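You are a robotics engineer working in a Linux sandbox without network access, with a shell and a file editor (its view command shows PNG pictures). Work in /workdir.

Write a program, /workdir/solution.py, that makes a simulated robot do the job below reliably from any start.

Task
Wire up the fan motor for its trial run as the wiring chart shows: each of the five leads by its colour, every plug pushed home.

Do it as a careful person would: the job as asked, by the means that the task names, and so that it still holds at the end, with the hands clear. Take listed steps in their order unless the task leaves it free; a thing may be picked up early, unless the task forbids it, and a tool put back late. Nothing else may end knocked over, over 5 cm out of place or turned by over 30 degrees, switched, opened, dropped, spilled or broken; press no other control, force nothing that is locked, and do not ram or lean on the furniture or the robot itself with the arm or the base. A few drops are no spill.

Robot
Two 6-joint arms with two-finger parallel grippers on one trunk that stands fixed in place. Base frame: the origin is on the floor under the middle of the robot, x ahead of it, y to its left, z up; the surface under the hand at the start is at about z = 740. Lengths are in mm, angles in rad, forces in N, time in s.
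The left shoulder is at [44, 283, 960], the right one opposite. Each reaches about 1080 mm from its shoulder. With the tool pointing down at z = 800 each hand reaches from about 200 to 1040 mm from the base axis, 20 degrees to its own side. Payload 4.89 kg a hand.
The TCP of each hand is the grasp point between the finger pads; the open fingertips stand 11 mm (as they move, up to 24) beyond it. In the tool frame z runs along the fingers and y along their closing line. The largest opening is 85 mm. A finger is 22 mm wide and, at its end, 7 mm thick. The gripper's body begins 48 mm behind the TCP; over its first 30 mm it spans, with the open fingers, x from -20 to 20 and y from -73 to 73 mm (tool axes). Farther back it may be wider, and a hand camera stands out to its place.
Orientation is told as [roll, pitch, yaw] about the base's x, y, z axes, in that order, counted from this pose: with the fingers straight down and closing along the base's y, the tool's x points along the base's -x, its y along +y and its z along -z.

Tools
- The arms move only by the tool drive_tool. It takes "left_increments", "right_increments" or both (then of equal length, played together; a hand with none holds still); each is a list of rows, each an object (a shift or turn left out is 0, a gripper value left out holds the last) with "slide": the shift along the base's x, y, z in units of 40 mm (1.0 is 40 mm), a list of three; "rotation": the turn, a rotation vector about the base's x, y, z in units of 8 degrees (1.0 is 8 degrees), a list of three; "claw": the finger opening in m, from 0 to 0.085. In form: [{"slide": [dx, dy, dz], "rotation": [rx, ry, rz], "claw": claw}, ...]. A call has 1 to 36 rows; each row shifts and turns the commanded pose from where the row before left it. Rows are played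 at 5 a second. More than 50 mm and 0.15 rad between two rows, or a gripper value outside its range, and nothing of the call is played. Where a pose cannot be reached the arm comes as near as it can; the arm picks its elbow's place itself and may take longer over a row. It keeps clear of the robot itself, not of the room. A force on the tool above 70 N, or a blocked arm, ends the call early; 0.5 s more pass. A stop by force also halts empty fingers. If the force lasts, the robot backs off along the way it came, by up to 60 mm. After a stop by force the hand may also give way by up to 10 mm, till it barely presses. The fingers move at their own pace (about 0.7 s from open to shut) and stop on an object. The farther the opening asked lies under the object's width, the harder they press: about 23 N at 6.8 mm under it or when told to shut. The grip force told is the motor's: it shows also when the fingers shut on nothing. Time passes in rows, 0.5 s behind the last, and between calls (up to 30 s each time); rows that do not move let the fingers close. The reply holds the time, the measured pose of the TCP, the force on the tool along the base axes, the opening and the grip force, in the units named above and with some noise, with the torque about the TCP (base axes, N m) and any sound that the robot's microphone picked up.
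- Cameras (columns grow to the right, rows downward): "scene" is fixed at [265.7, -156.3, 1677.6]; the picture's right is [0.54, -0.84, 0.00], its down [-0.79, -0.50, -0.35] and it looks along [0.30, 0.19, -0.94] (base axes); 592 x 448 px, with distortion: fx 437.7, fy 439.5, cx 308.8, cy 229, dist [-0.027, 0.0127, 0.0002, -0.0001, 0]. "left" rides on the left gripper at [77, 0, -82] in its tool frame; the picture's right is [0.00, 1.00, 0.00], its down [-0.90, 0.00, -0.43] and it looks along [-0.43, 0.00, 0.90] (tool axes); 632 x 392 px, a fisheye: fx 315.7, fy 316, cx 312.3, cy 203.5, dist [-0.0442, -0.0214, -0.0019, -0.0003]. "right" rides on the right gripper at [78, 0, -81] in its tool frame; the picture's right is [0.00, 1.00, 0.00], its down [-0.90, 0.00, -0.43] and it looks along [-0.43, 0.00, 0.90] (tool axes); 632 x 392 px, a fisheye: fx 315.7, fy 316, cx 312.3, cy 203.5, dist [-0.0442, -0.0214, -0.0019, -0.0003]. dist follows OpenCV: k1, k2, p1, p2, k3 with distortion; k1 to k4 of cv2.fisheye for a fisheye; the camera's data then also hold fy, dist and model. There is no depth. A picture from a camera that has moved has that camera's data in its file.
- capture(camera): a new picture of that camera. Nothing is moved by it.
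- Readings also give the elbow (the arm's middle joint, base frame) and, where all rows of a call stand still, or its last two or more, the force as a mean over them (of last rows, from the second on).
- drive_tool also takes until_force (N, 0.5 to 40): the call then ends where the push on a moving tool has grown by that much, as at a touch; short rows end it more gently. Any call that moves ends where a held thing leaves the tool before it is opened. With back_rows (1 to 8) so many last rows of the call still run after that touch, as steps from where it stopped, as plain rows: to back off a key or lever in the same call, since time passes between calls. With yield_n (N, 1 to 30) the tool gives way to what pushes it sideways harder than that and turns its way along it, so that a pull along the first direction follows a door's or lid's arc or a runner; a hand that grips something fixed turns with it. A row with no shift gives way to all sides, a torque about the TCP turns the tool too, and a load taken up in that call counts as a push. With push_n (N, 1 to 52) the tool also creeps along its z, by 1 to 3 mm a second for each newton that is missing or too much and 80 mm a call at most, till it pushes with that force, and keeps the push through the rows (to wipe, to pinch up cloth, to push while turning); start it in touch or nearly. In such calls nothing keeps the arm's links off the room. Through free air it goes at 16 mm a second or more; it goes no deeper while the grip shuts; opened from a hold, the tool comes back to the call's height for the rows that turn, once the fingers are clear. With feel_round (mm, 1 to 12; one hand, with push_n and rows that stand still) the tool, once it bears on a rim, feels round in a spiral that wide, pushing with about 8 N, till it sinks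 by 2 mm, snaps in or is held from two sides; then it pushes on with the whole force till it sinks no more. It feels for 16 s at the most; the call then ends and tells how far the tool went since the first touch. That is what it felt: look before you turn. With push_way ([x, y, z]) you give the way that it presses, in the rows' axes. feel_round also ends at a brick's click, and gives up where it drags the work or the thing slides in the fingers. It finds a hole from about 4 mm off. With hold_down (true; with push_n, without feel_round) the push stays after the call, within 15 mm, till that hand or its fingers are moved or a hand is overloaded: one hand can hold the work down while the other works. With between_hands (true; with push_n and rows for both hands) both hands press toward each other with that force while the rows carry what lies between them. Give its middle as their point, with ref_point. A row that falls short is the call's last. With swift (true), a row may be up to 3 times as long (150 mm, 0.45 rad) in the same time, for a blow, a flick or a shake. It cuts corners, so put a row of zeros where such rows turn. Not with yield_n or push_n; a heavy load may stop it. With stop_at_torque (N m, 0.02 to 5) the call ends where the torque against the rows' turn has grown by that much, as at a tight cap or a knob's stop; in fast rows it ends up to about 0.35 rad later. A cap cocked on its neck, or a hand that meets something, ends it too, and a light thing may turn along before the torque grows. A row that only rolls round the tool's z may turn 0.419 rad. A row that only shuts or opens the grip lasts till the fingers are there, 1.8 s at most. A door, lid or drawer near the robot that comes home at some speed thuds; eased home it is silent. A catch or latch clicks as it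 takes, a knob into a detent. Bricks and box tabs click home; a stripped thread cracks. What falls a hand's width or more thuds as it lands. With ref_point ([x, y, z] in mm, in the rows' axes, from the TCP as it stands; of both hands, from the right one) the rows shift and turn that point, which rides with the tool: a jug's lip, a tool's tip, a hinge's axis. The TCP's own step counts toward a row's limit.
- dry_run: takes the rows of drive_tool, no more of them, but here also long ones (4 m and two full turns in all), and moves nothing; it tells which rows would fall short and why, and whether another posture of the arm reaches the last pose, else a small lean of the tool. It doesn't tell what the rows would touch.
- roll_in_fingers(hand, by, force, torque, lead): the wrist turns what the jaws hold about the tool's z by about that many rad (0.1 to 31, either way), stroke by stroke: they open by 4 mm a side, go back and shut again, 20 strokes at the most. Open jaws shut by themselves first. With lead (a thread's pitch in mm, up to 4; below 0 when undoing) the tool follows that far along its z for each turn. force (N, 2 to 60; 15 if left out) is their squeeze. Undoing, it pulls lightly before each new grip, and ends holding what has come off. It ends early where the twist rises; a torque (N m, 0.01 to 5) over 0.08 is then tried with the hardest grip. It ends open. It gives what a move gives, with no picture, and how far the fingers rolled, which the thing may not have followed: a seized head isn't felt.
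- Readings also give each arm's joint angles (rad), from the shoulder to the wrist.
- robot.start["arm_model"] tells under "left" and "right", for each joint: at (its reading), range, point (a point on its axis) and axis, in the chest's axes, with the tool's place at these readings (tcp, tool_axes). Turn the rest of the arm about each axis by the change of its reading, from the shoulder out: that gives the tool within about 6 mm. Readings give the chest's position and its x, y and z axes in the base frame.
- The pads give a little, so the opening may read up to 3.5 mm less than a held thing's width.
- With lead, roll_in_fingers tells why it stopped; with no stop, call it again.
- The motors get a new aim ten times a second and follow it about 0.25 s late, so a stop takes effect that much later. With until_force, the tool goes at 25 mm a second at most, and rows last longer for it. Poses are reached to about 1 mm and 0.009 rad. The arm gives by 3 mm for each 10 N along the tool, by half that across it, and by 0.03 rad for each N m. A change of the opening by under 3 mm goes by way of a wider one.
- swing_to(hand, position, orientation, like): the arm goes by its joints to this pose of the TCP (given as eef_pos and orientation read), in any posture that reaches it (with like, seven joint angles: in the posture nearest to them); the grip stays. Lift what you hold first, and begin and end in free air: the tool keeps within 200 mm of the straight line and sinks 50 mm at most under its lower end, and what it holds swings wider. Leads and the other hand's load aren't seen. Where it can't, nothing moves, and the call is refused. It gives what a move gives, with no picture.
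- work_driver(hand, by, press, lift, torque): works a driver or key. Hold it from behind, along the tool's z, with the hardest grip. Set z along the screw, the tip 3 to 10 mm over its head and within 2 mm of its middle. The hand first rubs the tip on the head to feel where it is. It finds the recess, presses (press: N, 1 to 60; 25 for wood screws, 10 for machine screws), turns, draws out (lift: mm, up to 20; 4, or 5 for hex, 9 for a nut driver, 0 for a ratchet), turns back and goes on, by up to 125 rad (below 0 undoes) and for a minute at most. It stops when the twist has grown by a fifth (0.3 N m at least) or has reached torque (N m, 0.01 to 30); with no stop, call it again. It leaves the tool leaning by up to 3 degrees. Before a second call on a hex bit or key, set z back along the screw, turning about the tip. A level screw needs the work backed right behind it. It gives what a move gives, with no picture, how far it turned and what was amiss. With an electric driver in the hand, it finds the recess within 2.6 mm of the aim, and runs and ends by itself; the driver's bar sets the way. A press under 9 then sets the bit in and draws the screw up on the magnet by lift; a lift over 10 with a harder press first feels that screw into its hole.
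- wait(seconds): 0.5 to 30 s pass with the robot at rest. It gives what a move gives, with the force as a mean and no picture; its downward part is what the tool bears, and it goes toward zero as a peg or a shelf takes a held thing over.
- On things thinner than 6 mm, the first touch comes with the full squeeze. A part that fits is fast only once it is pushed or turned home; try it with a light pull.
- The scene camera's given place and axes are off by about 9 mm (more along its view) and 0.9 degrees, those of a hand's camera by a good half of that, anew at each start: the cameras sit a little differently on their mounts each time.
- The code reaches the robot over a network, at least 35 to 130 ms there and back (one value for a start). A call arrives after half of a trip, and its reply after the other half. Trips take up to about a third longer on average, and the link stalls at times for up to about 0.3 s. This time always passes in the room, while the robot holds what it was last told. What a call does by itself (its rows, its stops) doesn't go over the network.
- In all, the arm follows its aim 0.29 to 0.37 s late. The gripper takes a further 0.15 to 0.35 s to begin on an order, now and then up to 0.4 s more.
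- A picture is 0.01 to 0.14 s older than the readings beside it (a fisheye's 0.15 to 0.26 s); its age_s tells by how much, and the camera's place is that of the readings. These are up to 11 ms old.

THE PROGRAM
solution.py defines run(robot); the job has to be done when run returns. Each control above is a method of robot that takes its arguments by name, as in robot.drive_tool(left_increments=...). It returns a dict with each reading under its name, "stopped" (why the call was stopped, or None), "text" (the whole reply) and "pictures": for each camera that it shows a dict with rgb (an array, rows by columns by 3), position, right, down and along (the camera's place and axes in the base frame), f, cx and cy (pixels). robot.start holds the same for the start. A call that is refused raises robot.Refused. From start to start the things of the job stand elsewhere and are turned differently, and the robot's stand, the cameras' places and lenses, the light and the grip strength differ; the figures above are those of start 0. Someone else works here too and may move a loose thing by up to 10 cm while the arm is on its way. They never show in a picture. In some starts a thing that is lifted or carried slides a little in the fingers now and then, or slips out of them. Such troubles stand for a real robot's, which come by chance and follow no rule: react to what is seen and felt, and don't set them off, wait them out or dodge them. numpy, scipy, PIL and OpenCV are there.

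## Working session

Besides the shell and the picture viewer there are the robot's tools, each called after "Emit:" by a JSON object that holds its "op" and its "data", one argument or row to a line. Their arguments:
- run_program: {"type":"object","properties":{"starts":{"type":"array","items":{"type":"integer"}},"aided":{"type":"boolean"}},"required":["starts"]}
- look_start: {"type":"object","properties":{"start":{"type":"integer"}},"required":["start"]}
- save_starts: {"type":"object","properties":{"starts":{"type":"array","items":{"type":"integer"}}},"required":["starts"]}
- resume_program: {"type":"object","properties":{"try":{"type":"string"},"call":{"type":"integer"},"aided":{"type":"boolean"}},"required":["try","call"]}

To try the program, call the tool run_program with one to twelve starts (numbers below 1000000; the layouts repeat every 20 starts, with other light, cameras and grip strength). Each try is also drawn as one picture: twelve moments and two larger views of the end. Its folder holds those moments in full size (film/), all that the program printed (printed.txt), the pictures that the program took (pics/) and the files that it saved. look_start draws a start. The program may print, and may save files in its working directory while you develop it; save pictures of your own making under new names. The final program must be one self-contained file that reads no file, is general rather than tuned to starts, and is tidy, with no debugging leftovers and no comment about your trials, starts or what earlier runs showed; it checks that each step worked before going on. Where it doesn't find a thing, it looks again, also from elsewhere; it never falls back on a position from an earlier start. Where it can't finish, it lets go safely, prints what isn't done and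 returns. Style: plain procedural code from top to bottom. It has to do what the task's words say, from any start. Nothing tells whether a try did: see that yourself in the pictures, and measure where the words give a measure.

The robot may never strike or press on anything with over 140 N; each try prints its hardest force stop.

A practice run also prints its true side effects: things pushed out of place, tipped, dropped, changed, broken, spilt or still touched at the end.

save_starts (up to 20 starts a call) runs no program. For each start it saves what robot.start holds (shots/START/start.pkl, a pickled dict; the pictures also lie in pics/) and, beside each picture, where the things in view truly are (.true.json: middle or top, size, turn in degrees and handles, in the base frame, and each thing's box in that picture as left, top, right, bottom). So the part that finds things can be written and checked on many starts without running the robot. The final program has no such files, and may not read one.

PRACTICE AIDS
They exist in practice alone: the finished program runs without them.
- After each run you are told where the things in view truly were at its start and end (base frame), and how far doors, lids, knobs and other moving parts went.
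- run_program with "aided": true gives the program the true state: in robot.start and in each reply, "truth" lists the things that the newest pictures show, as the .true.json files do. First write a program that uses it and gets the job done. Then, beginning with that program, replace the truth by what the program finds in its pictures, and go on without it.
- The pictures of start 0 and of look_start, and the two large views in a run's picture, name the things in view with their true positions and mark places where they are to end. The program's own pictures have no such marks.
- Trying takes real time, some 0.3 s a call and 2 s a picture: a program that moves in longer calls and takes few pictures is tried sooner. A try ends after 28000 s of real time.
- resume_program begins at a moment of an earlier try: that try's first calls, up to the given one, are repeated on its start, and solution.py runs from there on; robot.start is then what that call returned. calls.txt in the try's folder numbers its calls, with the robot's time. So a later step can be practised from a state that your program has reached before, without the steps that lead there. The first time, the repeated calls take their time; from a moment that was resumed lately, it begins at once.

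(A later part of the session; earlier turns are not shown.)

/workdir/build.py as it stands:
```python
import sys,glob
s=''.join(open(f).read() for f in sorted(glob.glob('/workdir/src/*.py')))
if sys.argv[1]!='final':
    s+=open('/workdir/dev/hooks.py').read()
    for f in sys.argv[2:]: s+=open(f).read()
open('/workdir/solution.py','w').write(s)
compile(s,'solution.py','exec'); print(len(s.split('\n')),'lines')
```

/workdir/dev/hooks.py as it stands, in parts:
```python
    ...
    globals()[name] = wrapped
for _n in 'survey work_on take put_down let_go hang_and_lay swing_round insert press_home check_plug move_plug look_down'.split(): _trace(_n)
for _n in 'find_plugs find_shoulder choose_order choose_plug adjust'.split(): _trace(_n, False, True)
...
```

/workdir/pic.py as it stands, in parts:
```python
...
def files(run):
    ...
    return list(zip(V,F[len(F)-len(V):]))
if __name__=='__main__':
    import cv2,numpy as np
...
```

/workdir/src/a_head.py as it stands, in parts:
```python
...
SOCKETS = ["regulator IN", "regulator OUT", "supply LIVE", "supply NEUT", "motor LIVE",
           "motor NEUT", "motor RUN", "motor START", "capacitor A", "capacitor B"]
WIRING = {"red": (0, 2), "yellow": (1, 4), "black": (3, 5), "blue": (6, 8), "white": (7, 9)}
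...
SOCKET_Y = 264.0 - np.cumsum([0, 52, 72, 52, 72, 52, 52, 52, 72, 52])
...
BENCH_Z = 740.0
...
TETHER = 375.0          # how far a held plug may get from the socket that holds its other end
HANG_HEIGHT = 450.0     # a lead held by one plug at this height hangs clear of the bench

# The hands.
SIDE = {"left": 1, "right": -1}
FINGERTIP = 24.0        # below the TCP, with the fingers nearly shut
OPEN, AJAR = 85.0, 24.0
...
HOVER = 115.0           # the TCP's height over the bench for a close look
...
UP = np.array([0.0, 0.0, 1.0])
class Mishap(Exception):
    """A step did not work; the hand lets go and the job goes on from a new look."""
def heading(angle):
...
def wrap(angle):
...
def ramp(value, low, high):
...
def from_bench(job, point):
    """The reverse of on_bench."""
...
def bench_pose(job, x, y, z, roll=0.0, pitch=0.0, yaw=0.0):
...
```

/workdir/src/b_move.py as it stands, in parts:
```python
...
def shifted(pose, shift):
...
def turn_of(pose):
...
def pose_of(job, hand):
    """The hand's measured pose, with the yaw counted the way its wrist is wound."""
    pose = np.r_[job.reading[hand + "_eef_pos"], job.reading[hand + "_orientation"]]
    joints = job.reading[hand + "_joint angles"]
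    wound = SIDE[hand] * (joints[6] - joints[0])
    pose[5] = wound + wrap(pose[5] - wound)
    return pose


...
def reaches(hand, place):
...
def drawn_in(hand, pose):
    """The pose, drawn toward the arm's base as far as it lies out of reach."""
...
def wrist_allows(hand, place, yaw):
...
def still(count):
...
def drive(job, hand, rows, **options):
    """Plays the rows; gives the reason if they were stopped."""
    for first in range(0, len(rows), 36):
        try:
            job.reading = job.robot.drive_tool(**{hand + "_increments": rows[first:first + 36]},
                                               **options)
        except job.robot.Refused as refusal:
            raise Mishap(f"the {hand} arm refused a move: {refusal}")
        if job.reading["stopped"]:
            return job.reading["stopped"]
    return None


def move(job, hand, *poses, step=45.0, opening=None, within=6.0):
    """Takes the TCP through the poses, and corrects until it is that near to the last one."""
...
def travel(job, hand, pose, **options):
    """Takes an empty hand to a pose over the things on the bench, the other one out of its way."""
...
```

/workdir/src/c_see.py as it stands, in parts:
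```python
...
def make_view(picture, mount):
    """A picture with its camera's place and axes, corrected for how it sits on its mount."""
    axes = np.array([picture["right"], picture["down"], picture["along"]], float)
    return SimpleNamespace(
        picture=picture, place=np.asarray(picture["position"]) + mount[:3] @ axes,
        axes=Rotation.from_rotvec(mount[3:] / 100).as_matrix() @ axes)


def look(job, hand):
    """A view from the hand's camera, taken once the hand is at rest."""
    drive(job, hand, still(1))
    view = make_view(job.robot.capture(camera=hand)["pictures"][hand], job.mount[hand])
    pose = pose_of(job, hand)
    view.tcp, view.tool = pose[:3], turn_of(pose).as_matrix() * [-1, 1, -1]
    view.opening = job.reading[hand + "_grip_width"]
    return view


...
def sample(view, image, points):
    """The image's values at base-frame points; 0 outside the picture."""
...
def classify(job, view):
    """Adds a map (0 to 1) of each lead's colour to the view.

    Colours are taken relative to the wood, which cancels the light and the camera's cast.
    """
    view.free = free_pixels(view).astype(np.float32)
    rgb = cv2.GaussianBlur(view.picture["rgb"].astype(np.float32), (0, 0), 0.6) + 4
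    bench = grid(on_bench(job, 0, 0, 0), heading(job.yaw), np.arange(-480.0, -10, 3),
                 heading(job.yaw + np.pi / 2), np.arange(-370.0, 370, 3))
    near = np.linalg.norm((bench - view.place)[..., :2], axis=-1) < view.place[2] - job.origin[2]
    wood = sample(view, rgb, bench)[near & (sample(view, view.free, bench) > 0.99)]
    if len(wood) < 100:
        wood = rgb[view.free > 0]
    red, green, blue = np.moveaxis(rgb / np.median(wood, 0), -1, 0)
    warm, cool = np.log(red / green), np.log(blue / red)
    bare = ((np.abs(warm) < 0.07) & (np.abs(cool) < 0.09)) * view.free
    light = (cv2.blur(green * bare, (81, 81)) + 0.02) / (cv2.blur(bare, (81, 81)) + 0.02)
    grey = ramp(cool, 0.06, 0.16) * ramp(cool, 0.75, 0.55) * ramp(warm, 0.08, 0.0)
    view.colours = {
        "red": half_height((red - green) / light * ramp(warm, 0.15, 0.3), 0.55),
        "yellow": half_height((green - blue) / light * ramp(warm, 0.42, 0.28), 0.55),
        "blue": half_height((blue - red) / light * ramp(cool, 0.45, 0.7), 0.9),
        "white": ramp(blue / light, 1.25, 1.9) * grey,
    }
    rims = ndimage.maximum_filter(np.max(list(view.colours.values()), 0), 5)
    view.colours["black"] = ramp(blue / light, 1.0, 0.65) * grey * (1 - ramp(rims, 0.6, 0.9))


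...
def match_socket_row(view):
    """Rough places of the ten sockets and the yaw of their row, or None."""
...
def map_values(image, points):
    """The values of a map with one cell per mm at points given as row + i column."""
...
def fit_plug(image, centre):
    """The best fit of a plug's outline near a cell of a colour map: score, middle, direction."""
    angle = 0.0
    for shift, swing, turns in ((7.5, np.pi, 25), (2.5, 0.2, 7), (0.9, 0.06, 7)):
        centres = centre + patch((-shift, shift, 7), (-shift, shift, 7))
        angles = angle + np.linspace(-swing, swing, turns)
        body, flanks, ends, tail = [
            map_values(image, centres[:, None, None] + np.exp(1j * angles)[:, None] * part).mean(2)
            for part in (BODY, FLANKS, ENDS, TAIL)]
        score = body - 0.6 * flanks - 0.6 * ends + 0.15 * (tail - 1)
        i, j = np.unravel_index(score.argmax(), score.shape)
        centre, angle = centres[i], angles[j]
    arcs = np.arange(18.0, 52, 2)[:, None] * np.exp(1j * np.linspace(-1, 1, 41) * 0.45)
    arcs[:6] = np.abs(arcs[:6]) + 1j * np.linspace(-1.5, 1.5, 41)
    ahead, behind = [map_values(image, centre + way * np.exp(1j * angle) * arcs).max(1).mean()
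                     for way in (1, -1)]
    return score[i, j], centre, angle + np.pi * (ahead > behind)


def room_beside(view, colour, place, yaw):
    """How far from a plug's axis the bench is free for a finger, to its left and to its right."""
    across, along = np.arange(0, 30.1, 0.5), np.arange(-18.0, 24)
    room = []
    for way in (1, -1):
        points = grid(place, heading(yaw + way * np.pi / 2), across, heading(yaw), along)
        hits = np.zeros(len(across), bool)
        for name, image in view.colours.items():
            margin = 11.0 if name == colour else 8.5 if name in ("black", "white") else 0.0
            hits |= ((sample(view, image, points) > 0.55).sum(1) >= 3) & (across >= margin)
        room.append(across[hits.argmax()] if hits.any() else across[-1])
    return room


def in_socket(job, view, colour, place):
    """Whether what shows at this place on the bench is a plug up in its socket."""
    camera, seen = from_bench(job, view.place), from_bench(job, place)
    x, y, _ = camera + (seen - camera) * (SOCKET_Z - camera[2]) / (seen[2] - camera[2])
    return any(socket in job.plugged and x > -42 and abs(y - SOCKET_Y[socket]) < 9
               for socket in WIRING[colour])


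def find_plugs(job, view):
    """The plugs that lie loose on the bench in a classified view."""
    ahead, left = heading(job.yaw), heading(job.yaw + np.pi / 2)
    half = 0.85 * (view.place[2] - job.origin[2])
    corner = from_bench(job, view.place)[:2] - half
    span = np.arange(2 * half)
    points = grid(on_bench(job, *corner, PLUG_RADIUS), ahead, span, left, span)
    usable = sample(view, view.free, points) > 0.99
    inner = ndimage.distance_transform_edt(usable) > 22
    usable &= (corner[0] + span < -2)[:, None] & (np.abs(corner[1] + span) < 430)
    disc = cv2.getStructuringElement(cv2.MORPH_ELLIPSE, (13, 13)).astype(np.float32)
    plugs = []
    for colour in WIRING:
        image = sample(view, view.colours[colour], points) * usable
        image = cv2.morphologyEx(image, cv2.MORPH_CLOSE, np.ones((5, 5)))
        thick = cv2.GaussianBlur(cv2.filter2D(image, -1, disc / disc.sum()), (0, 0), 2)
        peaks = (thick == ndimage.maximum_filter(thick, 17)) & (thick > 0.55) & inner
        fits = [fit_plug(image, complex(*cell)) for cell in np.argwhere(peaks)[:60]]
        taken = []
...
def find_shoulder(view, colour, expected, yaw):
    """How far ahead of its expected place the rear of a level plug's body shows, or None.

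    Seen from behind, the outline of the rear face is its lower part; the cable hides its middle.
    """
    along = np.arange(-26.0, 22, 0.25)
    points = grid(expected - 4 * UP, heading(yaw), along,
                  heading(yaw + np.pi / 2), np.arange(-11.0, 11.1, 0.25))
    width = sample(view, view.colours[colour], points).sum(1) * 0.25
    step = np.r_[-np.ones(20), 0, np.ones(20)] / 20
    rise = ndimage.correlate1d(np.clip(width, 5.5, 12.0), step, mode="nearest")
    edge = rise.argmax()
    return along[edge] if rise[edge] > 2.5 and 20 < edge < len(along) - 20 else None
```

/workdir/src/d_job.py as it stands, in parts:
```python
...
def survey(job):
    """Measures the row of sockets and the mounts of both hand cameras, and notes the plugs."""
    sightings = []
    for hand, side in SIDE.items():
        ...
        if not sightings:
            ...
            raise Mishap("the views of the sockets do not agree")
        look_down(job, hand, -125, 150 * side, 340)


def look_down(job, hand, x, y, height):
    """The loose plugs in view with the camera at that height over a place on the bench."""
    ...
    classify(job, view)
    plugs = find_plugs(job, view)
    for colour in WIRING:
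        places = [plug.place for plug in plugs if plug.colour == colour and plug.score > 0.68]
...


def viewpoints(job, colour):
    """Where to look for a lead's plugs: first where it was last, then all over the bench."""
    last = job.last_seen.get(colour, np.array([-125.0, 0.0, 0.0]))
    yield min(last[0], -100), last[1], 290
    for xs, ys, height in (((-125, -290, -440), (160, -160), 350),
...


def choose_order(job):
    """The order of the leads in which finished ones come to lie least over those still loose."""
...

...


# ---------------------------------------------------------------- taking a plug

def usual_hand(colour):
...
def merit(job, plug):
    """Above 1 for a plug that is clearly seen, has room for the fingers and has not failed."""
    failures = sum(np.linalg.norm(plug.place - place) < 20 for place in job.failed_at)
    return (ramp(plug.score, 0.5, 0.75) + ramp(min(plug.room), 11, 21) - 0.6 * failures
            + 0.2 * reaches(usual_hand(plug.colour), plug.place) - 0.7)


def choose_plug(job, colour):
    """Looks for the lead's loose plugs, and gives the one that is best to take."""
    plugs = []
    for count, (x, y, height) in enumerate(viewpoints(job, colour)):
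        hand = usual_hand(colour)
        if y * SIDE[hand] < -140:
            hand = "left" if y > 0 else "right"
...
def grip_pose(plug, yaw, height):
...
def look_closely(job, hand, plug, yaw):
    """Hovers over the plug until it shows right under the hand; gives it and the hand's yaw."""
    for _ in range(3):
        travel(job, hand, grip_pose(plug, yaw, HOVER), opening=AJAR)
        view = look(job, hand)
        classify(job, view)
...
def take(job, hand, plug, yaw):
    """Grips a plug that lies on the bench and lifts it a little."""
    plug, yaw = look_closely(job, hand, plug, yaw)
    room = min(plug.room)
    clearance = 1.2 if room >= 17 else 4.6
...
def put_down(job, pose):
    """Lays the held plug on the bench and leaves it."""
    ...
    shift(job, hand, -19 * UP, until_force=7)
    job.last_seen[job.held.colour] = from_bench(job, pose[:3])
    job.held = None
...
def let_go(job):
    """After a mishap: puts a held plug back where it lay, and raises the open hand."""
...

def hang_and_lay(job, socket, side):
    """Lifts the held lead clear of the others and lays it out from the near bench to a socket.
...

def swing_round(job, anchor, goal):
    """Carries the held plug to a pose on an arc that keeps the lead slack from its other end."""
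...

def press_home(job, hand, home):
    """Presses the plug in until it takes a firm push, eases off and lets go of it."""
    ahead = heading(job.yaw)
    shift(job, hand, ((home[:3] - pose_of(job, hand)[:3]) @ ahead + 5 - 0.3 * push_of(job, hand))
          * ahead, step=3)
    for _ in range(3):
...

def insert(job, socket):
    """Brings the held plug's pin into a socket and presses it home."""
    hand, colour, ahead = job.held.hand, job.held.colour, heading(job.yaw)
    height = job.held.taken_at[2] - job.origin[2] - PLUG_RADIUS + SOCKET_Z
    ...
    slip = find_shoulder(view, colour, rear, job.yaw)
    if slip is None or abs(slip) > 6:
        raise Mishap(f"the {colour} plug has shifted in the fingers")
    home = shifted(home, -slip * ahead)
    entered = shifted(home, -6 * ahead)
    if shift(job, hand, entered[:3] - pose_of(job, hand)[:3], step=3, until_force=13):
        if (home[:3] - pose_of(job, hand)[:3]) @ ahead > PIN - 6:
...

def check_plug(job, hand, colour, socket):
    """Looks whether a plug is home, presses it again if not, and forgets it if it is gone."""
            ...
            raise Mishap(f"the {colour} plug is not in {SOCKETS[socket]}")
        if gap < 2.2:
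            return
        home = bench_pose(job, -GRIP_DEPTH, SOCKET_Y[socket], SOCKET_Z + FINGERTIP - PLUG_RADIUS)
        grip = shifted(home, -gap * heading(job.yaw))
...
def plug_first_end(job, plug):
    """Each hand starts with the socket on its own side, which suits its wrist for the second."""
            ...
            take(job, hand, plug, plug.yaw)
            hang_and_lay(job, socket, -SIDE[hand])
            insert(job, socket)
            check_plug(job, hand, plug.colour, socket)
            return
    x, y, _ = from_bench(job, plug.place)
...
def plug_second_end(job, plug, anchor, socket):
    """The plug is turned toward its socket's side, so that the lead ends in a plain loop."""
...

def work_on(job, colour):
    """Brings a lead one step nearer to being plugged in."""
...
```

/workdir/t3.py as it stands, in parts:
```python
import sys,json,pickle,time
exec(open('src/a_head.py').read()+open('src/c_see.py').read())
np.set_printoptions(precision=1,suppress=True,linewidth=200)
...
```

View /workdir/v/a.png

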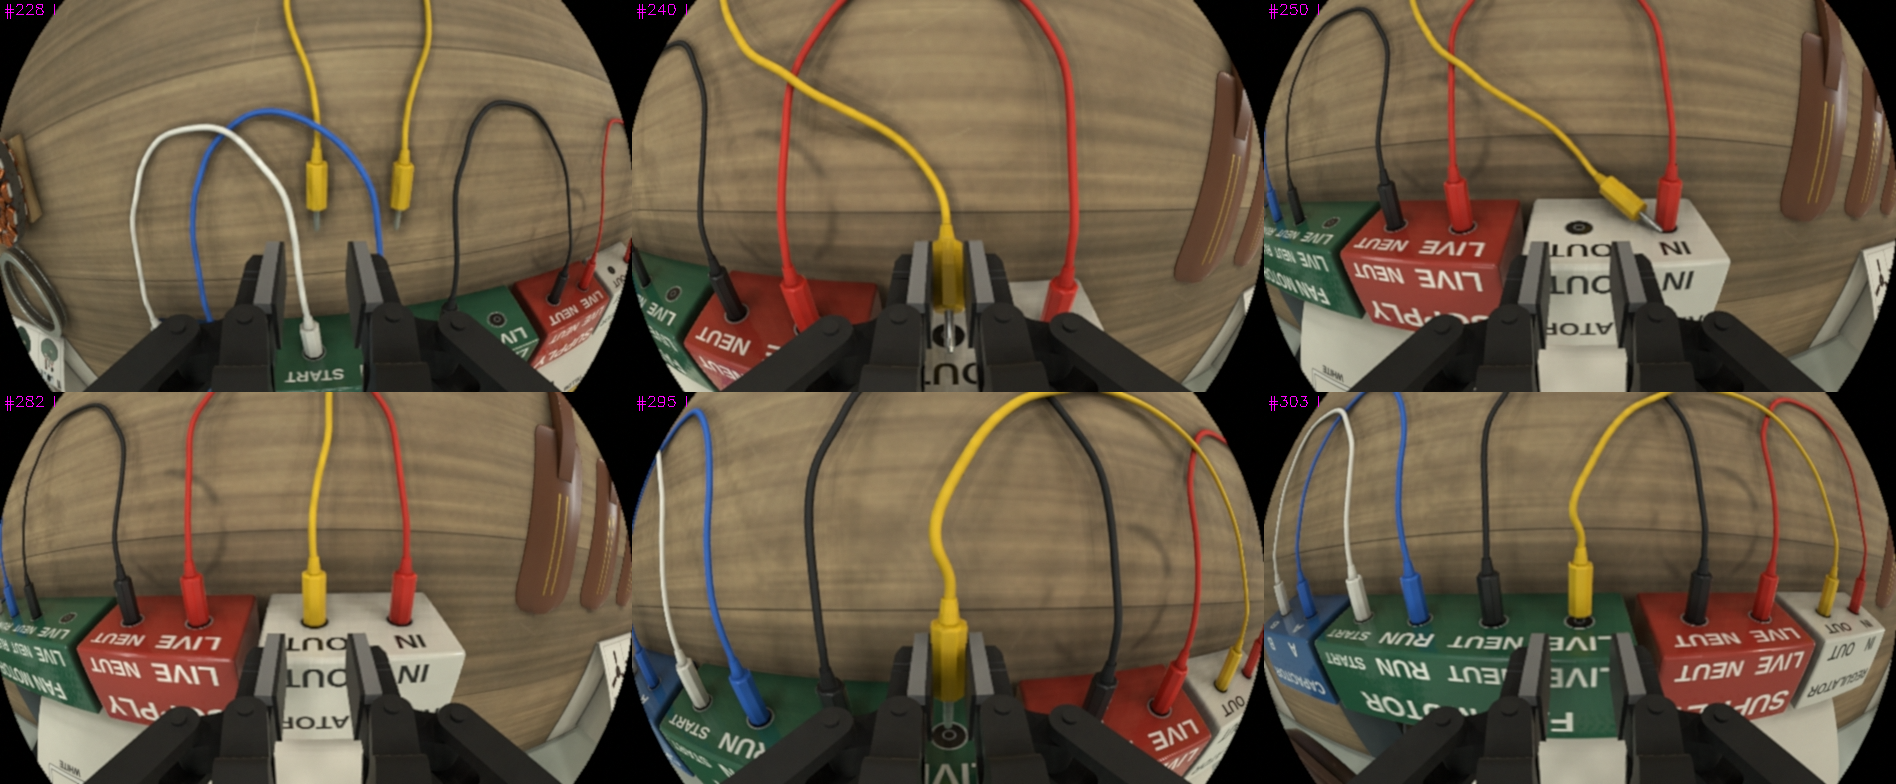

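```bash
cd /workdir && cat > ev.py <<'E'
import sys,json,glob,time
exec(''.join(open(f).read() for f in sorted(glob.glob('/workdir/src/*.py'))))
from pic import files
np.set_printoptions(precision=1,suppress=True,linewidth=200)
PAL={'red':(255,0,0),'yellow':(255,255,0),'blue':(0,90,255),'white':(255,255,255),'black':(0,255,0)}
def paint(v):
    o=np.zeros(v.free.shape+(3,),np.float32)
    for c,m in v.colours.items(): o+=m[...,None]*PAL[c]
    return np.clip(o*(0.4+0.6*v.free[...,None]),0,255).astype(np.uint8)
def load(V,f):
    p=json.load(open(f[:-4]+'.json')); p['rgb']=cv2.imread(f)[...,::-1].copy()
    for k in ('f','position'):
        assert k in p,p.keys()
    h=V['hand']; job=SimpleNamespace(origin=np.array(V['origin']),yaw=V['yaw'],plugged=set(V['plugged']),reading=V['reading'])
    v=make_view(p,np.array(V['mount'])); pose=pose_of(job,h)
    v.tcp,v.tool,v.opening=pose[:3],turn_of(pose).as_matrix()*[-1,1,-1],V['reading'][h+'_grip_width']; v.pose=pose
    classify(job,v); return job,v
def get(run,n): return load(*[x for x in files(run) if x[0]['n']<=n][-1])
def show(items,cols=2):
    ims=[]
    for run,n in items:
        job,v=get(run,n); ims.append(np.hstack([v.picture['rgb'],paint(v)]))
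        print(run,n,[(p.colour,from_bench(job,p.place).round()[:2].tolist(),round(float(p.score),2),p.room) for p in find_plugs(job,v)] if 0 else '')
    cv2.imwrite('/workdir/v/a.png',cv2.resize(np.vstack(ims)[...,::-1],None,fx=1.3,fy=1.3,interpolation=cv2.INTER_NEAREST))
def evaluate(runs):
    S=[];F=[];M=[]
    for run in runs:
        for V,f in files(run):
            if not V['truth'] or V['n']<14: continue
            o=V['reading'][V['hand']+'_orientation']; z=V['reading'][V['hand']+'_eef_pos'][2]-V['origin'][2]
            if not(abs(o[1]-.2)<.03 or (abs(z-115)<3 and abs(o[1])<.03 and abs(o[0])<.03)): continue
            job,v=load(V,f); P=find_plugs(job,v); used=set()
            for t in V['truth']:
                if 'plug' not in t['name'] or t['centre'][2]>756: continue
                a=np.radians(t['yaw']+90); c=np.array(t['centre'])+[0,0,.5]-4*heading(a); col=t['name'].split()[0]
                m=[k for k,p in enumerate(P) if p.colour==col and np.linalg.norm(p.place-c)<8]
                vis=all(sample(v,v.free,(c+27*heading(s))[None])[0]>.99 for s in np.arange(6)) and np.abs(c-v.place)[:2].max()<0.85*(v.place[2]-740)-25
                if m:
                    p=P[m[0]]; used|=set(m); e=p.place-c
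                    S.append((list(WIRING).index(col),p.score,e@heading(a),e@heading(a+np.pi/2),np.degrees(wrap(p.yaw-a)),min(p.room),z<120))
                    if abs(wrap(p.yaw-a))>.25: M.append((run,V['n'],'YAW',col,round(np.degrees(wrap(p.yaw-a)))))
                elif vis: M.append((run,V['n'],col,from_bench(job,c).round()[:2].tolist()))
            F+=[(round(float(p.score),2),run,V['n'],p.colour,from_bench(job,p.place).round()[:2].tolist()) for k,p in enumerate(P) if k not in used]
    s=np.array(S)
    for near in (0,1):
      for k,c in enumerate(WIRING):
        q=s[(s[:,0]==k)&(s[:,6]==near)]
        if len(q): print(near,c,len(q),'score',np.round(np.percentile(q[:,1],[0,10,50])*100),'along %.1f+-%.1f across %.1f+-%.1f yaw90 %.1f'%(q[:,2].mean(),q[:,2].std(),q[:,3].mean(),q[:,3].std(),np.percentile(np.abs(q[:,4]),90)),'room',np.percentile(q[:,5],[10,30,50]))
    print(len(M),'missed',*M[:14],sep='\n '); F.sort(reverse=True); print(len(F),'false',*F[:10],sep='\n ')
if __name__=='__main__':
    if sys.argv[1]=='show': show([(a.split(':')[0],int(a.split(':')[1])) for a in sys.argv[2:]])
    else: evaluate(sys.argv[1:])
E
python3 ev.py show 006_start0:65 006_start0:35 006_start0:146 006_start0:149 >/dev/null
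```

```text
(no output)
```

View /workdir/v/a.png

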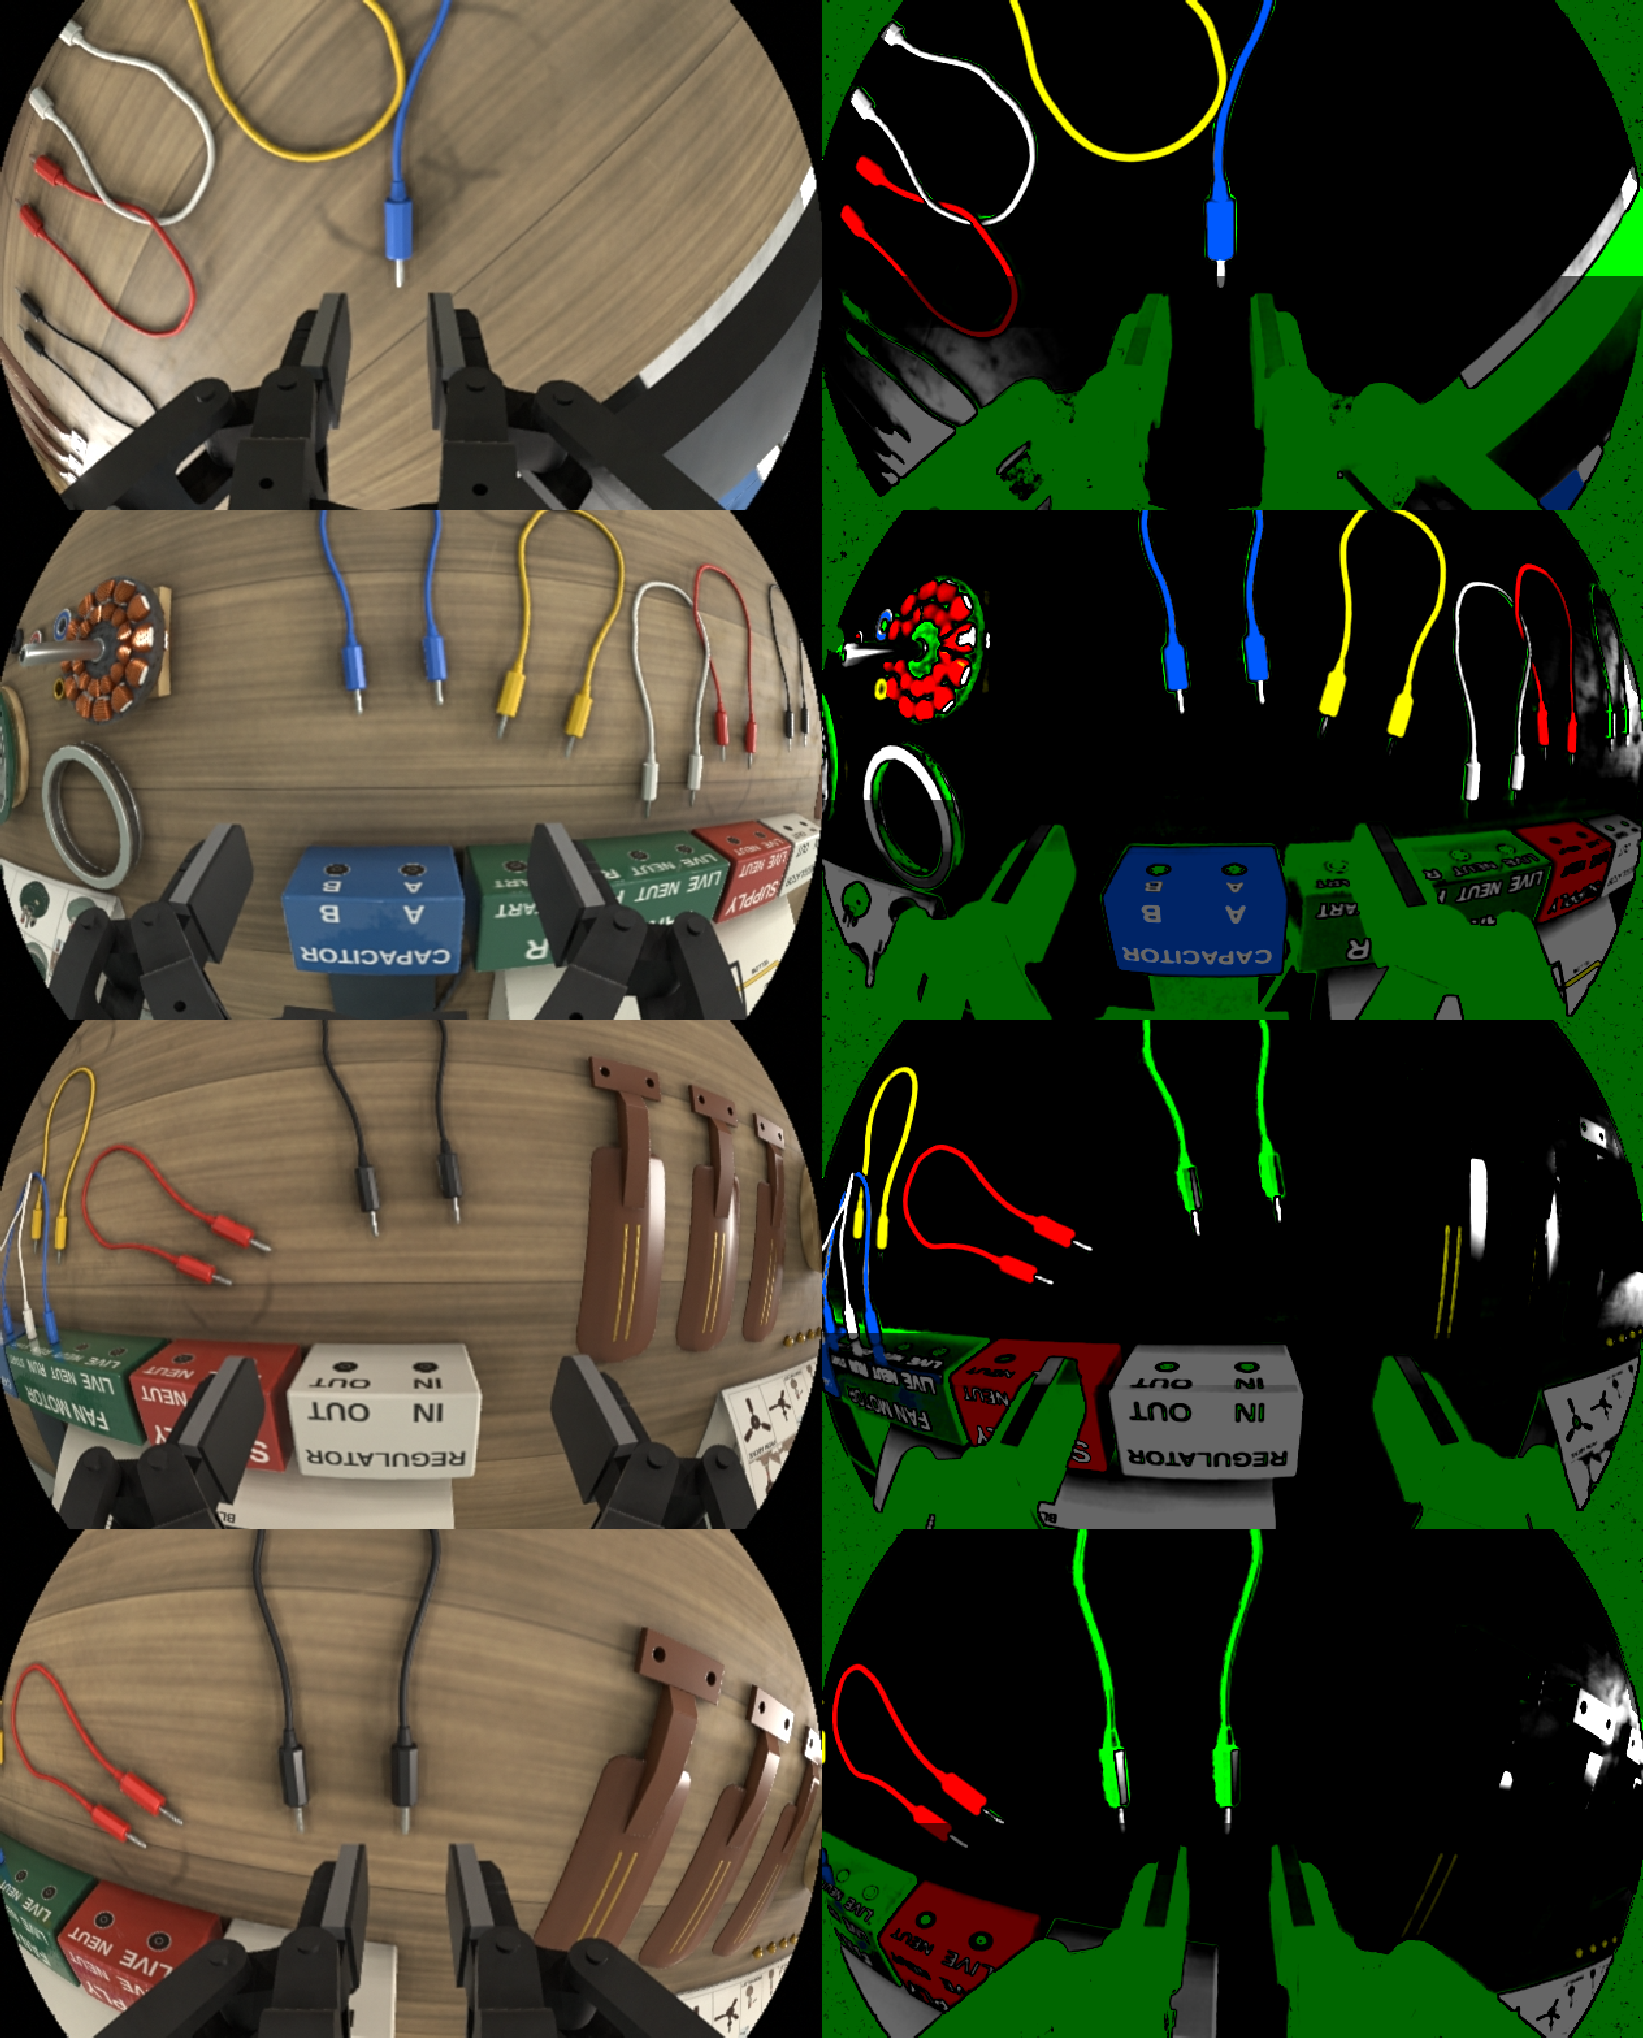

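```bash
cd /workdir && python3 - <<'E'
s=open('src/c_see.py').read()
s=s.replace('''    rims = ndimage.maximum_filter(np.max(list(view.colours.values()), 0), 5)
    view.colours["black"] = ramp(blue / light, 1.0, 0.65) * grey * (1 - ramp(rims, 0.6, 0.9))
''','''    dark = ramp(blue / light, 1.0, 0.65) * grey
    sheen = ndimage.maximum_filter(ndimage.minimum_filter(dark, 3), 9) * grey
    view.colours["black"] = np.maximum(dark, sheen)
''')
s=s.replace('''            hits |= ((sample(view, image, points) > 0.55).sum(1) >= 3) & (across >= margin)
''','''            solid = ndimage.binary_opening(sample(view, image, points) > 0.55, np.ones((5, 3)))
            hits |= solid.any(1) & (across >= margin)
''')
s=s.replace('''margin = 11.0 if name == colour else 8.5 if''','''margin = 11.0 if name == colour else 9.5 if''')
a=s.index("    arcs = np.arange(18.0, 52, 2)"); b=s.index("def room_beside")
s=s[:a]+'''    arcs = np.arange(18.0, 52, 2)[:, None] * np.exp(1j * np.linspace(-0.45, 0.45, 41))
    arcs[:6] = np.abs(arcs[:6]) + 1j * np.linspace(-1.5, 1.5, 41)
    ahead, behind = [map_values(image, centre + way * np.exp(1j * angle) * arcs).max(1)
                     for way in (1, -1)]
    through = min(ahead[9:].mean(), behind[9:].mean())
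    return score[i, j] - 0.25 * through, centre, angle + np.pi * (ahead.sum() > behind.sum())


'''+s[b:]
s=s.replace('''    """The best fit of a plug's outline near a cell of a colour map: score, middle, direction."""''','''    """The best fit of a plug's outline near a cell of a colour map: score, middle, direction.

    A plug has its cable at the back; what runs on at both ends is only cable.
    """''')
s=s.replace("ndimage.distance_transform_edt(usable) > 22","ndimage.distance_transform_edt(usable) > 20")
open('src/c_see.py','w').write(s)
E
time python3 ev.py 006_start0 006_start14
```

```text
0 red 26 score [76. 85. 96.] along -0.5+-0.8 across -0.3+-1.2 yaw90 1.7 room [30. 30. 30.]
0 yellow 33 score [61. 80. 96.] along -0.7+-0.6 across 0.4+-1.0 yaw90 1.3 room [ 6.7 18.8 30. ]
0 black 13 score [76. 79. 91.] along 0.2+-1.0 across 0.5+-0.7 yaw90 1.2 room [30. 30. 30.]
0 blue 16 score [96. 96. 97.] along -0.8+-0.6 across -0.2+-1.0 yaw90 1.1 room [30. 30. 30.]
0 white 19 score [92. 93. 95.] along -0.5+-0.6 across 0.6+-1.3 yaw90 2.1 room [30. 30. 30.]
1 red 14 score [86. 86. 97.] along 0.3+-0.6 across 0.1+-0.7 yaw90 1.3 room [30. 30. 30.]
1 yellow 20 score [60. 85. 98.] along 0.3+-0.9 across 0.5+-0.9 yaw90 2.3 room [ 6.4  9.5 15.2]
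1 black 6 score [82. 86. 94.] along 1.1+-0.8 across 0.2+-0.6 yaw90 1.9 room [30. 30. 30.]
1 blue 11 score [93. 94. 99.] along 0.1+-0.6 across 0.1+-0.8 yaw90 1.2 room [30. 30. 30.]
1 white 11 score [92. 94. 98.] along 0.0+-1.8 across 1.0+-1.0 yaw90 3.6 room [30. 30. 30.]
11
 missed
 ('006_start0', 98, 'yellow', [-115.0, -142.0])
 ('006_start0', 244, 'yellow', [-101.0, -88.0])
 ('006_start0', 244, 'yellow', [-115.0, -142.0])
 ('006_start0', 248, 'yellow', [-101.0, -88.0])
 ('006_start0', 252, 'yellow', [-101.0, -88.0])
 ('006_start0', 263, 'yellow', [-99.0, -84.0])
 ('006_start0', 266, 'yellow', [-99.0, -84.0])
 ('006_start0', 270, 'yellow', [-99.0, -84.0])
 ('006_start0', 280, 'yellow', [-99.0, -84.0])
 ('006_start0', 283, 'yellow', [-99.0, -84.0])
 ('006_start14', 32, 'yellow', [-115.0, -69.0])
5
 false
 (0.67, '006_start0', 308, 'blue', [-25.0, -139.0])
 (0.61, '006_start14', 32, 'black', [-190.0, -421.0])
 (0.61, '006_start0', 293, 'yellow', [-262.0, -121.0])
 (0.58, '006_start14', 32, 'red', [-149.0, 144.0])
 (0.57, '006_start0', 16, 'yellow', [-174.0, -125.0])
real	0m49.500s
user	0m43.972s
sys	0m4.171s
```

```bash
cd /workdir && python3 - <<'E'
s=open('src/c_see.py').read()
s=s.replace('''    usable &= (corner[0] + span < -2)[:, None] & (np.abs(corner[1] + span) < 430)
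''','''    x, y = corner[0] + span[:, None], corner[1] + span
    usable &= (x < -2) & (np.abs(y) < 395) | (x < -270)
''')
s=s.replace("x > -42 and abs(y - SOCKET_Y[socket]) < 9","x > -45 and abs(y - SOCKET_Y[socket]) < 13")
s=s.replace('''    Seen from behind, the outline of the rear face is its lower part; the cable hides its middle.
''','''    Seen from behind, the outline of the rear face is its lower part, below the cable.
''').replace("expected - 4 * UP","expected - 5.2 * UP")
open('src/c_see.py','w').write(s)

s=open('src/b_move.py').read()
s=s.replace('''        if job.reading["stopped"]:
            return job.reading["stopped"]''','''        job.snapped |= "heard: snap" in job.reading["text"]
        if job.reading["stopped"]:
            return job.reading["stopped"]''')
open('src/b_move.py','w').write(s)

s=open('src/d_job.py').read()
s=s.replace('''    """Measures the row of sockets and the mounts of both hand cameras, and notes the plugs."""''','''    """Measures the row of sockets and the mounts of both hand cameras."""''')
s=s.replace('''        look_down(job, hand, -125, 150 * side, 340)
''','')
a=s.index("    plugs = find_plugs(job, view)\n    for colour in WIRING:"); b=s.index("def viewpoints")
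s=s[:a]+'''    return find_plugs(job, view)


def scan(job):
    """Notes where the plugs of the leads that are still loose lie in front of the boxes."""
    hand = job.at_work or "left"
    plugs = [plug for y in (140, -125) for plug in look_down(job, hand, -125, y * SIDE[hand], 345)]
    for colour in WIRING:
        places = []
        for plug in sorted(plugs, key=lambda plug: -plug.score):
            place = from_bench(job, plug.place)
            if (plug.colour == colour and plug.score > 0.65
                    and all(np.linalg.norm(place - other) > 12 for other in places)):
                places.append(place)
        if places:
            job.last_seen[colour] = places[:2]


'''+s[b:]
s=s.replace('''    last = job.last_seen.get(colour, np.array([-125.0, 0.0, 0.0]))
''','''    last = np.mean(job.last_seen.get(colour, [[-125.0, 0.0, 0.0]]), 0)
''')
a=s.index("def choose_order"); b=s.index("# ---------------------------------------------------------------- taking a plug")
s=s[:a]+'''# ---------------------------------------------------------------- what to do next

def empty_sockets(job, colour):
    return [socket for socket in WIRING[colour] if socket not in job.plugged]


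def finished_leads(job):
    return [colour for colour in WIRING if not empty_sockets(job, colour)]


def cover(place, loops):
    """How far (0 to 1) a place on the bench lies under the loops of these finished leads."""
    x, y, _ = place
    spans = [SOCKET_Y[list(WIRING[colour])] for colour in loops]
    return (x > -235) * ramp(min((max(y - left, right - y) for left, right in spans), default=99),
                             42, 22)


def choose_step(job, leads):
    """The next lead to handle, and whether it is only to be set aside.

    A plug under a finished loop cannot be lifted without tugging at that loop. So the leads are
    put in the order that covers the fewest plugs, and those still in the way are set aside first.
    """
    def cost(plan):
        aside, order = plan
        total = sum(2.0 + job.mishaps[colour] for colour in aside)
        for rank, colour in enumerate(aside + order):
            loops = finished_leads(job) + list(order[:max(0, rank - len(aside))])
            covers = [cover(place, loops) for place in job.last_seen.get(colour, [])] or [0.0]
            begun = len(empty_sockets(job, colour)) == 1
            total += 12 * min(covers) + 3 * max(covers) + rank * (2 * begun - job.mishaps[colour])
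        return total

    movable = [colour for colour in leads
               if len(empty_sockets(job, colour)) == 2 and colour not in job.aside.values()]
    plans = [(aside, order) for count in range(len(SIDE) - len(job.aside) + 1)
             for aside in itertools.permutations(movable, count)
             for order in itertools.permutations(sorted(set(leads) - set(aside)))]
    aside, order = min(plans, key=cost)
    return (aside + order)[0], bool(aside)


'''+s[b:]
s=s.replace('''    """Above 1 for a plug that is clearly seen, has room for the fingers and has not failed."""
    failures = sum(np.linalg.norm(plug.place - place) < 20 for place in job.failed_at)
    return (ramp(plug.score, 0.5, 0.75) + ramp(min(plug.room), 11, 21) - 0.6 * failures
            + 0.2 * reaches(usual_hand(plug.colour), plug.place) - 0.7)''','''    """Over 1 for a plug that is clearly seen, lies free and has given no trouble."""
    failures = sum(np.linalg.norm(plug.place - place) < 20 for place in job.failed_at)
    return (ramp(plug.score, 0.5, 0.75) + ramp(min(plug.room), 11, 24) - 0.6 * failures
            - 0.6 * cover(from_bench(job, plug.place), finished_leads(job))
            + 0.2 * reaches(usual_hand(plug.colour), plug.place) - 0.7)''')
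s=s.replace('''def choose_plug(job, colour):
    """Looks for the lead's loose plugs, and gives the one that is best to take."""''','''def choose_plug(job, colour, hand):
    """Looks for the lead's loose plugs, and gives the one that is best to take."""''')
s=s.replace('''        hand = usual_hand(colour)
        if y * SIDE[hand] < -140:''','''        if y * SIDE[hand] < -170:''')
s=s.replace('''        travel(job, hand, grip_pose(plug, yaw, HOVER), opening=AJAR)
''','''        travel(job, hand, shifted(grip_pose(plug, yaw, HOVER), 12 * heading(yaw)), opening=AJAR)
''')
s=s.replace('''    plug, yaw = look_closely(job, hand, plug, yaw)
    room''','''    job.tried_at = plug.place
    plug, yaw = look_closely(job, hand, plug, yaw)
    room''')
s=s.replace("job.last_seen[job.held.colour] = from_bench(job, pose[:3])","job.last_seen[job.held.colour] = [from_bench(job, pose[:3])]")
a=s.index("def hang_and_lay"); b=s.index("def swing_round")
s=s[:a]+'''def hang_and_lay(job, landing, end, end_yaw):
    """Lifts the held lead clear of the others, sets its far plug down at one place on the bench
    and lays it out from there to another, over which the hand stops."""
    hand, start = job.held.hand, job.held.taken_at
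    move(job, hand, *[drawn_in(hand, shifted(start, rise * UP))
                      for rise in np.linspace(40, HANG_HEIGHT - FINGERTIP, 6)], step=30, within=15)
    way = np.subtract(end, landing)
    yaw = np.arctan2(way[1], way[0])
    under = landing + HANG_BACK * heading(yaw)[:2]
    lay = [bench_pose(job, *(under + share * (end - under)), height,
                      yaw=yaw + (end_yaw - yaw) * ramp(share, 0.65, 1))
           for share, height in ((0, HANG_HEIGHT), (0.03, 385), (0.36, 320), (0.64, 240),
                                 (0.85, 165), (1, 105))]
    move(job, hand, lay[0], step=30, within=15)
    drive(job, hand, still(5))
    job.last_seen[job.held.colour] = [np.r_[under, 0.0]]
    move(job, hand, *lay[1:], step=22, within=15)


'''+s[b:]
s=s.replace('''    if slip is None or abs(slip) > 6:''','''    if slip is None or abs(slip) > 3.5:''')
s=s.replace('''    entered = shifted(home, -6 * ahead)
''','''    entered, job.snapped = shifted(home, -6 * ahead), False
''')
s=s.replace('''    press_home(job, hand, home)


def gap_at''','''    press_home(job, hand, home)
    check_plug(job, hand, colour, socket, doubtful=not job.snapped)


def gap_at''')
s=s.replace("def check_plug(job, hand, colour, socket):","def check_plug(job, hand, colour, socket, doubtful=False):")
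s=s.replace('''        if gap < 2.2:
            return
''','''        if gap < 2.0 and not doubtful:
            return
        doubtful = False
''')
s=s.replace('''            hang_and_lay(job, socket, -SIDE[hand])
            insert(job, socket)
            check_plug(job, hand, plug.colour, socket)
''','''            y = SOCKET_Y[socket]
            hang_and_lay(job, (-415, y - 140 * SIDE[hand]), (-62, y), 0.0)
            insert(job, socket)
''')
s=s.replace('''            insert(job, socket)
            check_plug(job, hand, plug.colour, socket)
''','''            insert(job, socket)
''')
a=s.index("def work_on"); 
s=s[:a]+'''def set_aside(job, colour):
    """Lays a lead in a free near corner of the bench until its turn comes."""
    hands = sorted(set(SIDE) - set(job.aside), key=lambda hand: hand != usual_hand(colour))
    plug = choose_plug(job, colour, hands[0])
    for hand in hands:
        if reaches(hand, plug.place) and wrist_allows(hand, plug.place, plug.yaw):
            side = SIDE[hand]
            take(job, hand, plug, plug.yaw)
            hang_and_lay(job, (-425, 530 * side), (-305, 255 * side), -1.1 * side)
            put_down(job, bench_pose(job, -300, 245 * side, job.held.taken_at[2] - job.origin[2],
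                                     yaw=-1.1 * side))
            job.aside[hand] = colour
            return
    raise Mishap(f"the {colour} lead cannot be set aside")


def wire(job, colour):
    """Plugs in both ends of a lead."""
    job.aside = {hand: other for hand, other in job.aside.items() if other != colour}
    for _ in range(5):
        empty = empty_sockets(job, colour)
        if len(empty) == 2:
            plug_first_end(job, choose_plug(job, colour, usual_hand(colour)))
        elif empty:
            plug_second_end(job, choose_plug(job, colour, job.at_work or usual_hand(colour)),
                            sum(WIRING[colour]) - empty[0], empty[0])
    if empty_sockets(job, colour):
        raise Mishap(f"the {colour} plug could not be brought round")


def attempt(job, step, *arguments):
    """Runs a step; after a mishap, says so and lets go. Gives whether it worked."""
    job.tried_at = None
    try:
        step(job, *arguments)
        return True
    except Mishap as mishap:
        print(f"Trouble: {mishap}.")
        if job.tried_at is not None:
            job.failed_at.append(job.tried_at)
        let_go(job)
        return False


def wire_all(job):
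    """Works through the leads until each is plugged in or has failed too often."""
    for _ in range(40):
        leads = [colour for colour in WIRING
                 if empty_sockets(job, colour) and job.mishaps[colour] < 8]
        if not leads:
            return
        if len(set(leads) - set(job.aside.values())) > 1 or job.aside:
            attempt(job, scan)
        colour, aside = choose_step(job, leads)
        if not attempt(job, set_aside if aside else wire, colour):
            job.mishaps[colour] += 1


def check_all(job):
    """The sockets whose plugs are seen to be home."""
    colours = {socket: colour for colour in WIRING for socket in WIRING[colour]}
    return {socket for socket in sorted(job.plugged, reverse=job.at_work == "right")
            if attempt(job, check_plug, "left" if SOCKET_Y[socket] > 0 else "right",
                       colours[socket], socket)}


def run(robot):
    job = SimpleNamespace(
        robot=robot, reading=robot.start, snapped=False, at_work="right", held=None,
        origin=BENCH_Z * UP, yaw=0.0, mount={hand: np.zeros(6) for hand in SIDE},
        last_seen={}, aside={}, plugged=set(), mishaps=dict.fromkeys(WIRING, 0), failed_at=[])
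    home = set()
    if attempt(job, survey) or attempt(job, survey):
        for _ in range(3):
            wire_all(job)
            home = check_all(job)
            if len(home) == len(SOCKETS):
                break
    if job.at_work:
        attempt(job, park, job.at_work)
    for colour, sockets in WIRING.items():
        for socket in set(sockets) - home:
            print(f"Not done: the {colour} lead is not home in {SOCKETS[socket]}.")
    if len(home) == len(SOCKETS):
        print("All five leads are plugged home as the chart shows.")
'''
open('src/d_job.py','w').write(s)
s=open('src/a_head.py').read()
s=s.replace('''HANG_HEIGHT = 450.0     # a lead held by one plug at this height hangs clear of the bench
''','''HANG_HEIGHT = 450.0     # a lead held by one plug at this height hangs clear of the bench,
HANG_BACK = 75.0        # with its other plug this far behind the hand
''')
open('src/a_head.py','w').write(s)
s=open('dev/hooks.py').read()
s=s.replace("survey work_on take","survey wire set_aside scan take").replace("choose_order","choose_step")
open('dev/hooks.py','w').write(s)
E
python3 build.py dev
cat > t5.py <<'E'
exec(open('ev.py').read().split("if __name__")[0])
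def truth(i):
    th={}
    for c in ['scene','left','right']:
        for t in json.load(open(f'shots/{i}/pics/000_{c}.true.json'))['things']: th[(t['name'],tuple(t['centre']))]=t
    return list(th.values())
for i in range(20):
    T=truth(i); st=[t for t in T if 'stator' in t['name']][0]['centre']; o=np.array([st[0]+170,st[1]+451,740])
    job=SimpleNamespace(plugged=set(),aside={},mishaps=dict.fromkeys(WIRING,0),last_seen={c:[np.array(t['centre'])-o for t in T if t['name']==c+' plug'] for c in WIRING})
    out=[]; t0=time.time(); ys={c:[int(p[1]) for p in job.last_seen[c]] for c in ('black','red','white','yellow','blue')}
    while (leads:=[c for c in WIRING if empty_sockets(job,c)]):
        c,a=choose_step(job,leads); cov=[round(float(cover(p,finished_leads(job))),1) for p in job.last_seen[c]]
        if a: job.aside['left' if 'left' not in job.aside else 'right']=c; job.last_seen[c]=[np.array([-300,245,0])]; out.append(c.upper())
        else: job.plugged|=set(WIRING[c]); job.aside={h:o for h,o in job.aside.items() if o!=c}; out.append(c)
        if max(cov)>0: out[-1]+=str(cov)
    print(i,*out,list(ys.values()),round(time.time()-t0,1))
E
python3 t5.py
```

```text
1010 lines
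0 RED YELLOW blue white black red yellow [[282, 227], [133, 78], [44, -12], [-88, -142], [-195, -250]] 0.3Traceback (most recent call last):
  File "/workdir/t5.py", line 8, in <module>
    T=truth(i); st=[t for t in T if 'stator' in t['name']][0]['centre']; o=np.array([st[0]+170,st[1]+451,740])
                   ~~~~~~~~~~~~~~~~~~~~~~~~~~~~~~~~~~~~~~~^^^
IndexError: list index out of range
```

```bash
cd /workdir && python3 - <<'E'
s=open('t5.py').read()
s=s.replace("""st=[t for t in T if 'stator' in t['name']][0]['centre']; o=np.array([st[0]+170,st[1]+451,740])""","""o=org(i)""")
s=s.replace("for i in range(20):","""import pickle
def org(i):
    s=pickle.load(open(f'shots/{i}/start.pkl','rb')); R=[]
    for h in ('scene','left','right'):
        r=match_socket_row(make_view(s['pictures'][h],np.zeros(6)))
        if r: R.append(r[0].mean(0))
    if not R: return np.array([720,6,740])
    p=R[-1]; return np.array([720+50*round((p[0]-720)/50),6+50*round((p[1]-6)/50),740]),
for i in range(20):""").replace("o=org(i)","o=np.ravel(org(i))").replace("print(i,*out,","print(i,o[:2],*out,")
open('t5.py','w').write(s)
E
python3 t5.py
```

```text
0 [720   6] RED YELLOW blue white black red yellow [[282, 227], [133, 78], [44, -12], [-88, -142], [-195, -250]] 0.3
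1 [770  56] RED WHITE black red yellow blue white [[273, 218], [131, 75], [1, -48], [-97, -151], [-198, -246]] 0.2
2 [720   6] RED YELLOW blue white black red yellow [[306, 250], [151, 96], [27, -29], [-67, -122], [-214, -267]] 0.3
3 [720   6] RED YELLOW blue white black red yellow [[273, 228], [166, 110], [46, -9], [-70, -126], [-273, -328]] 0.3
4 [720   6] RED YELLOW blue white black red yellow [[268, 212], [132, 76], [29, -24], [-119, -171], [-233, -289]] 0.3
5 [720   6] RED YELLOW blue white black red yellow [[259, 205], [122, 66], [31, -25], [-74, -126], [-203, -255]] 0.3
6 [720   6] RED YELLOW blue white black red yellow [[279, 226], [140, 87], [27, -26], [-71, -127], [-205, -261]] 0.4
7 [720   6] RED WHITE black red yellow blue white [[294, 248], [125, 70], [5, -51], [-104, -160], [-214, -263]] 0.4
8 [720   6] YELLOW blue white black red yellow [[348, 295], [206, 157], [90, 37], [-73, -126], [-168, -224]] 0.3
9 [720   6] RED YELLOW blue white black red yellow [[273, 220], [126, 74], [20, -36], [-100, -152], [-272, -322]] 0.4
10 [720   6] RED YELLOW blue white black red yellow [[254, 198], [118, 63], [20, -36], [-79, -135], [-233, -288]] 0.3
11 [770  56] RED YELLOW blue white black red yellow [[264, 219], [134, 75], [61, 6], [-63, -119], [-250, -304]] 0.4
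12 [720 -44] YELLOW blue white black red[0.0, 0.4] yellow [[307, 261], [170, 122], [13, -39], [-103, -159], [-199, -255]] 0.4
13 [720   6] RED YELLOW blue white black red yellow [[305, 250], [133, 82], [34, -25], [-60, -116], [-228, -276]] 0.3
14 [720   6] YELLOW blue white black red yellow [[285, 229], [192, 136], [85, 30], [-20, -75], [-154, -210]] 0.2
15 [720   6] RED WHITE black red yellow blue white [[194, 139], [52, -4], [-54, -112], [-173, -225], [-277, -330]] 0.4
16 [720   6] YELLOW blue white black red[0.0, 0.4] yellow [[292, 241], [173, 122], [44, -12], [-103, -151], [-257, -311]] 0.3
17 [770 -44] RED WHITE black red yellow blue white [[255, 200], [146, 91], [-17, -73], [-117, -172], [-232, -288]] 0.4
18 [720   6] YELLOW blue white black red yellow [[318, 263], [192, 139], [86, 31], [-18, -74], [-194, -248]] 0.2
19 [720   6] RED YELLOW blue white black red yellow [[315, 264], [163, 109], [56, 1], [-57, -113], [-272, -326]] 0.4
```

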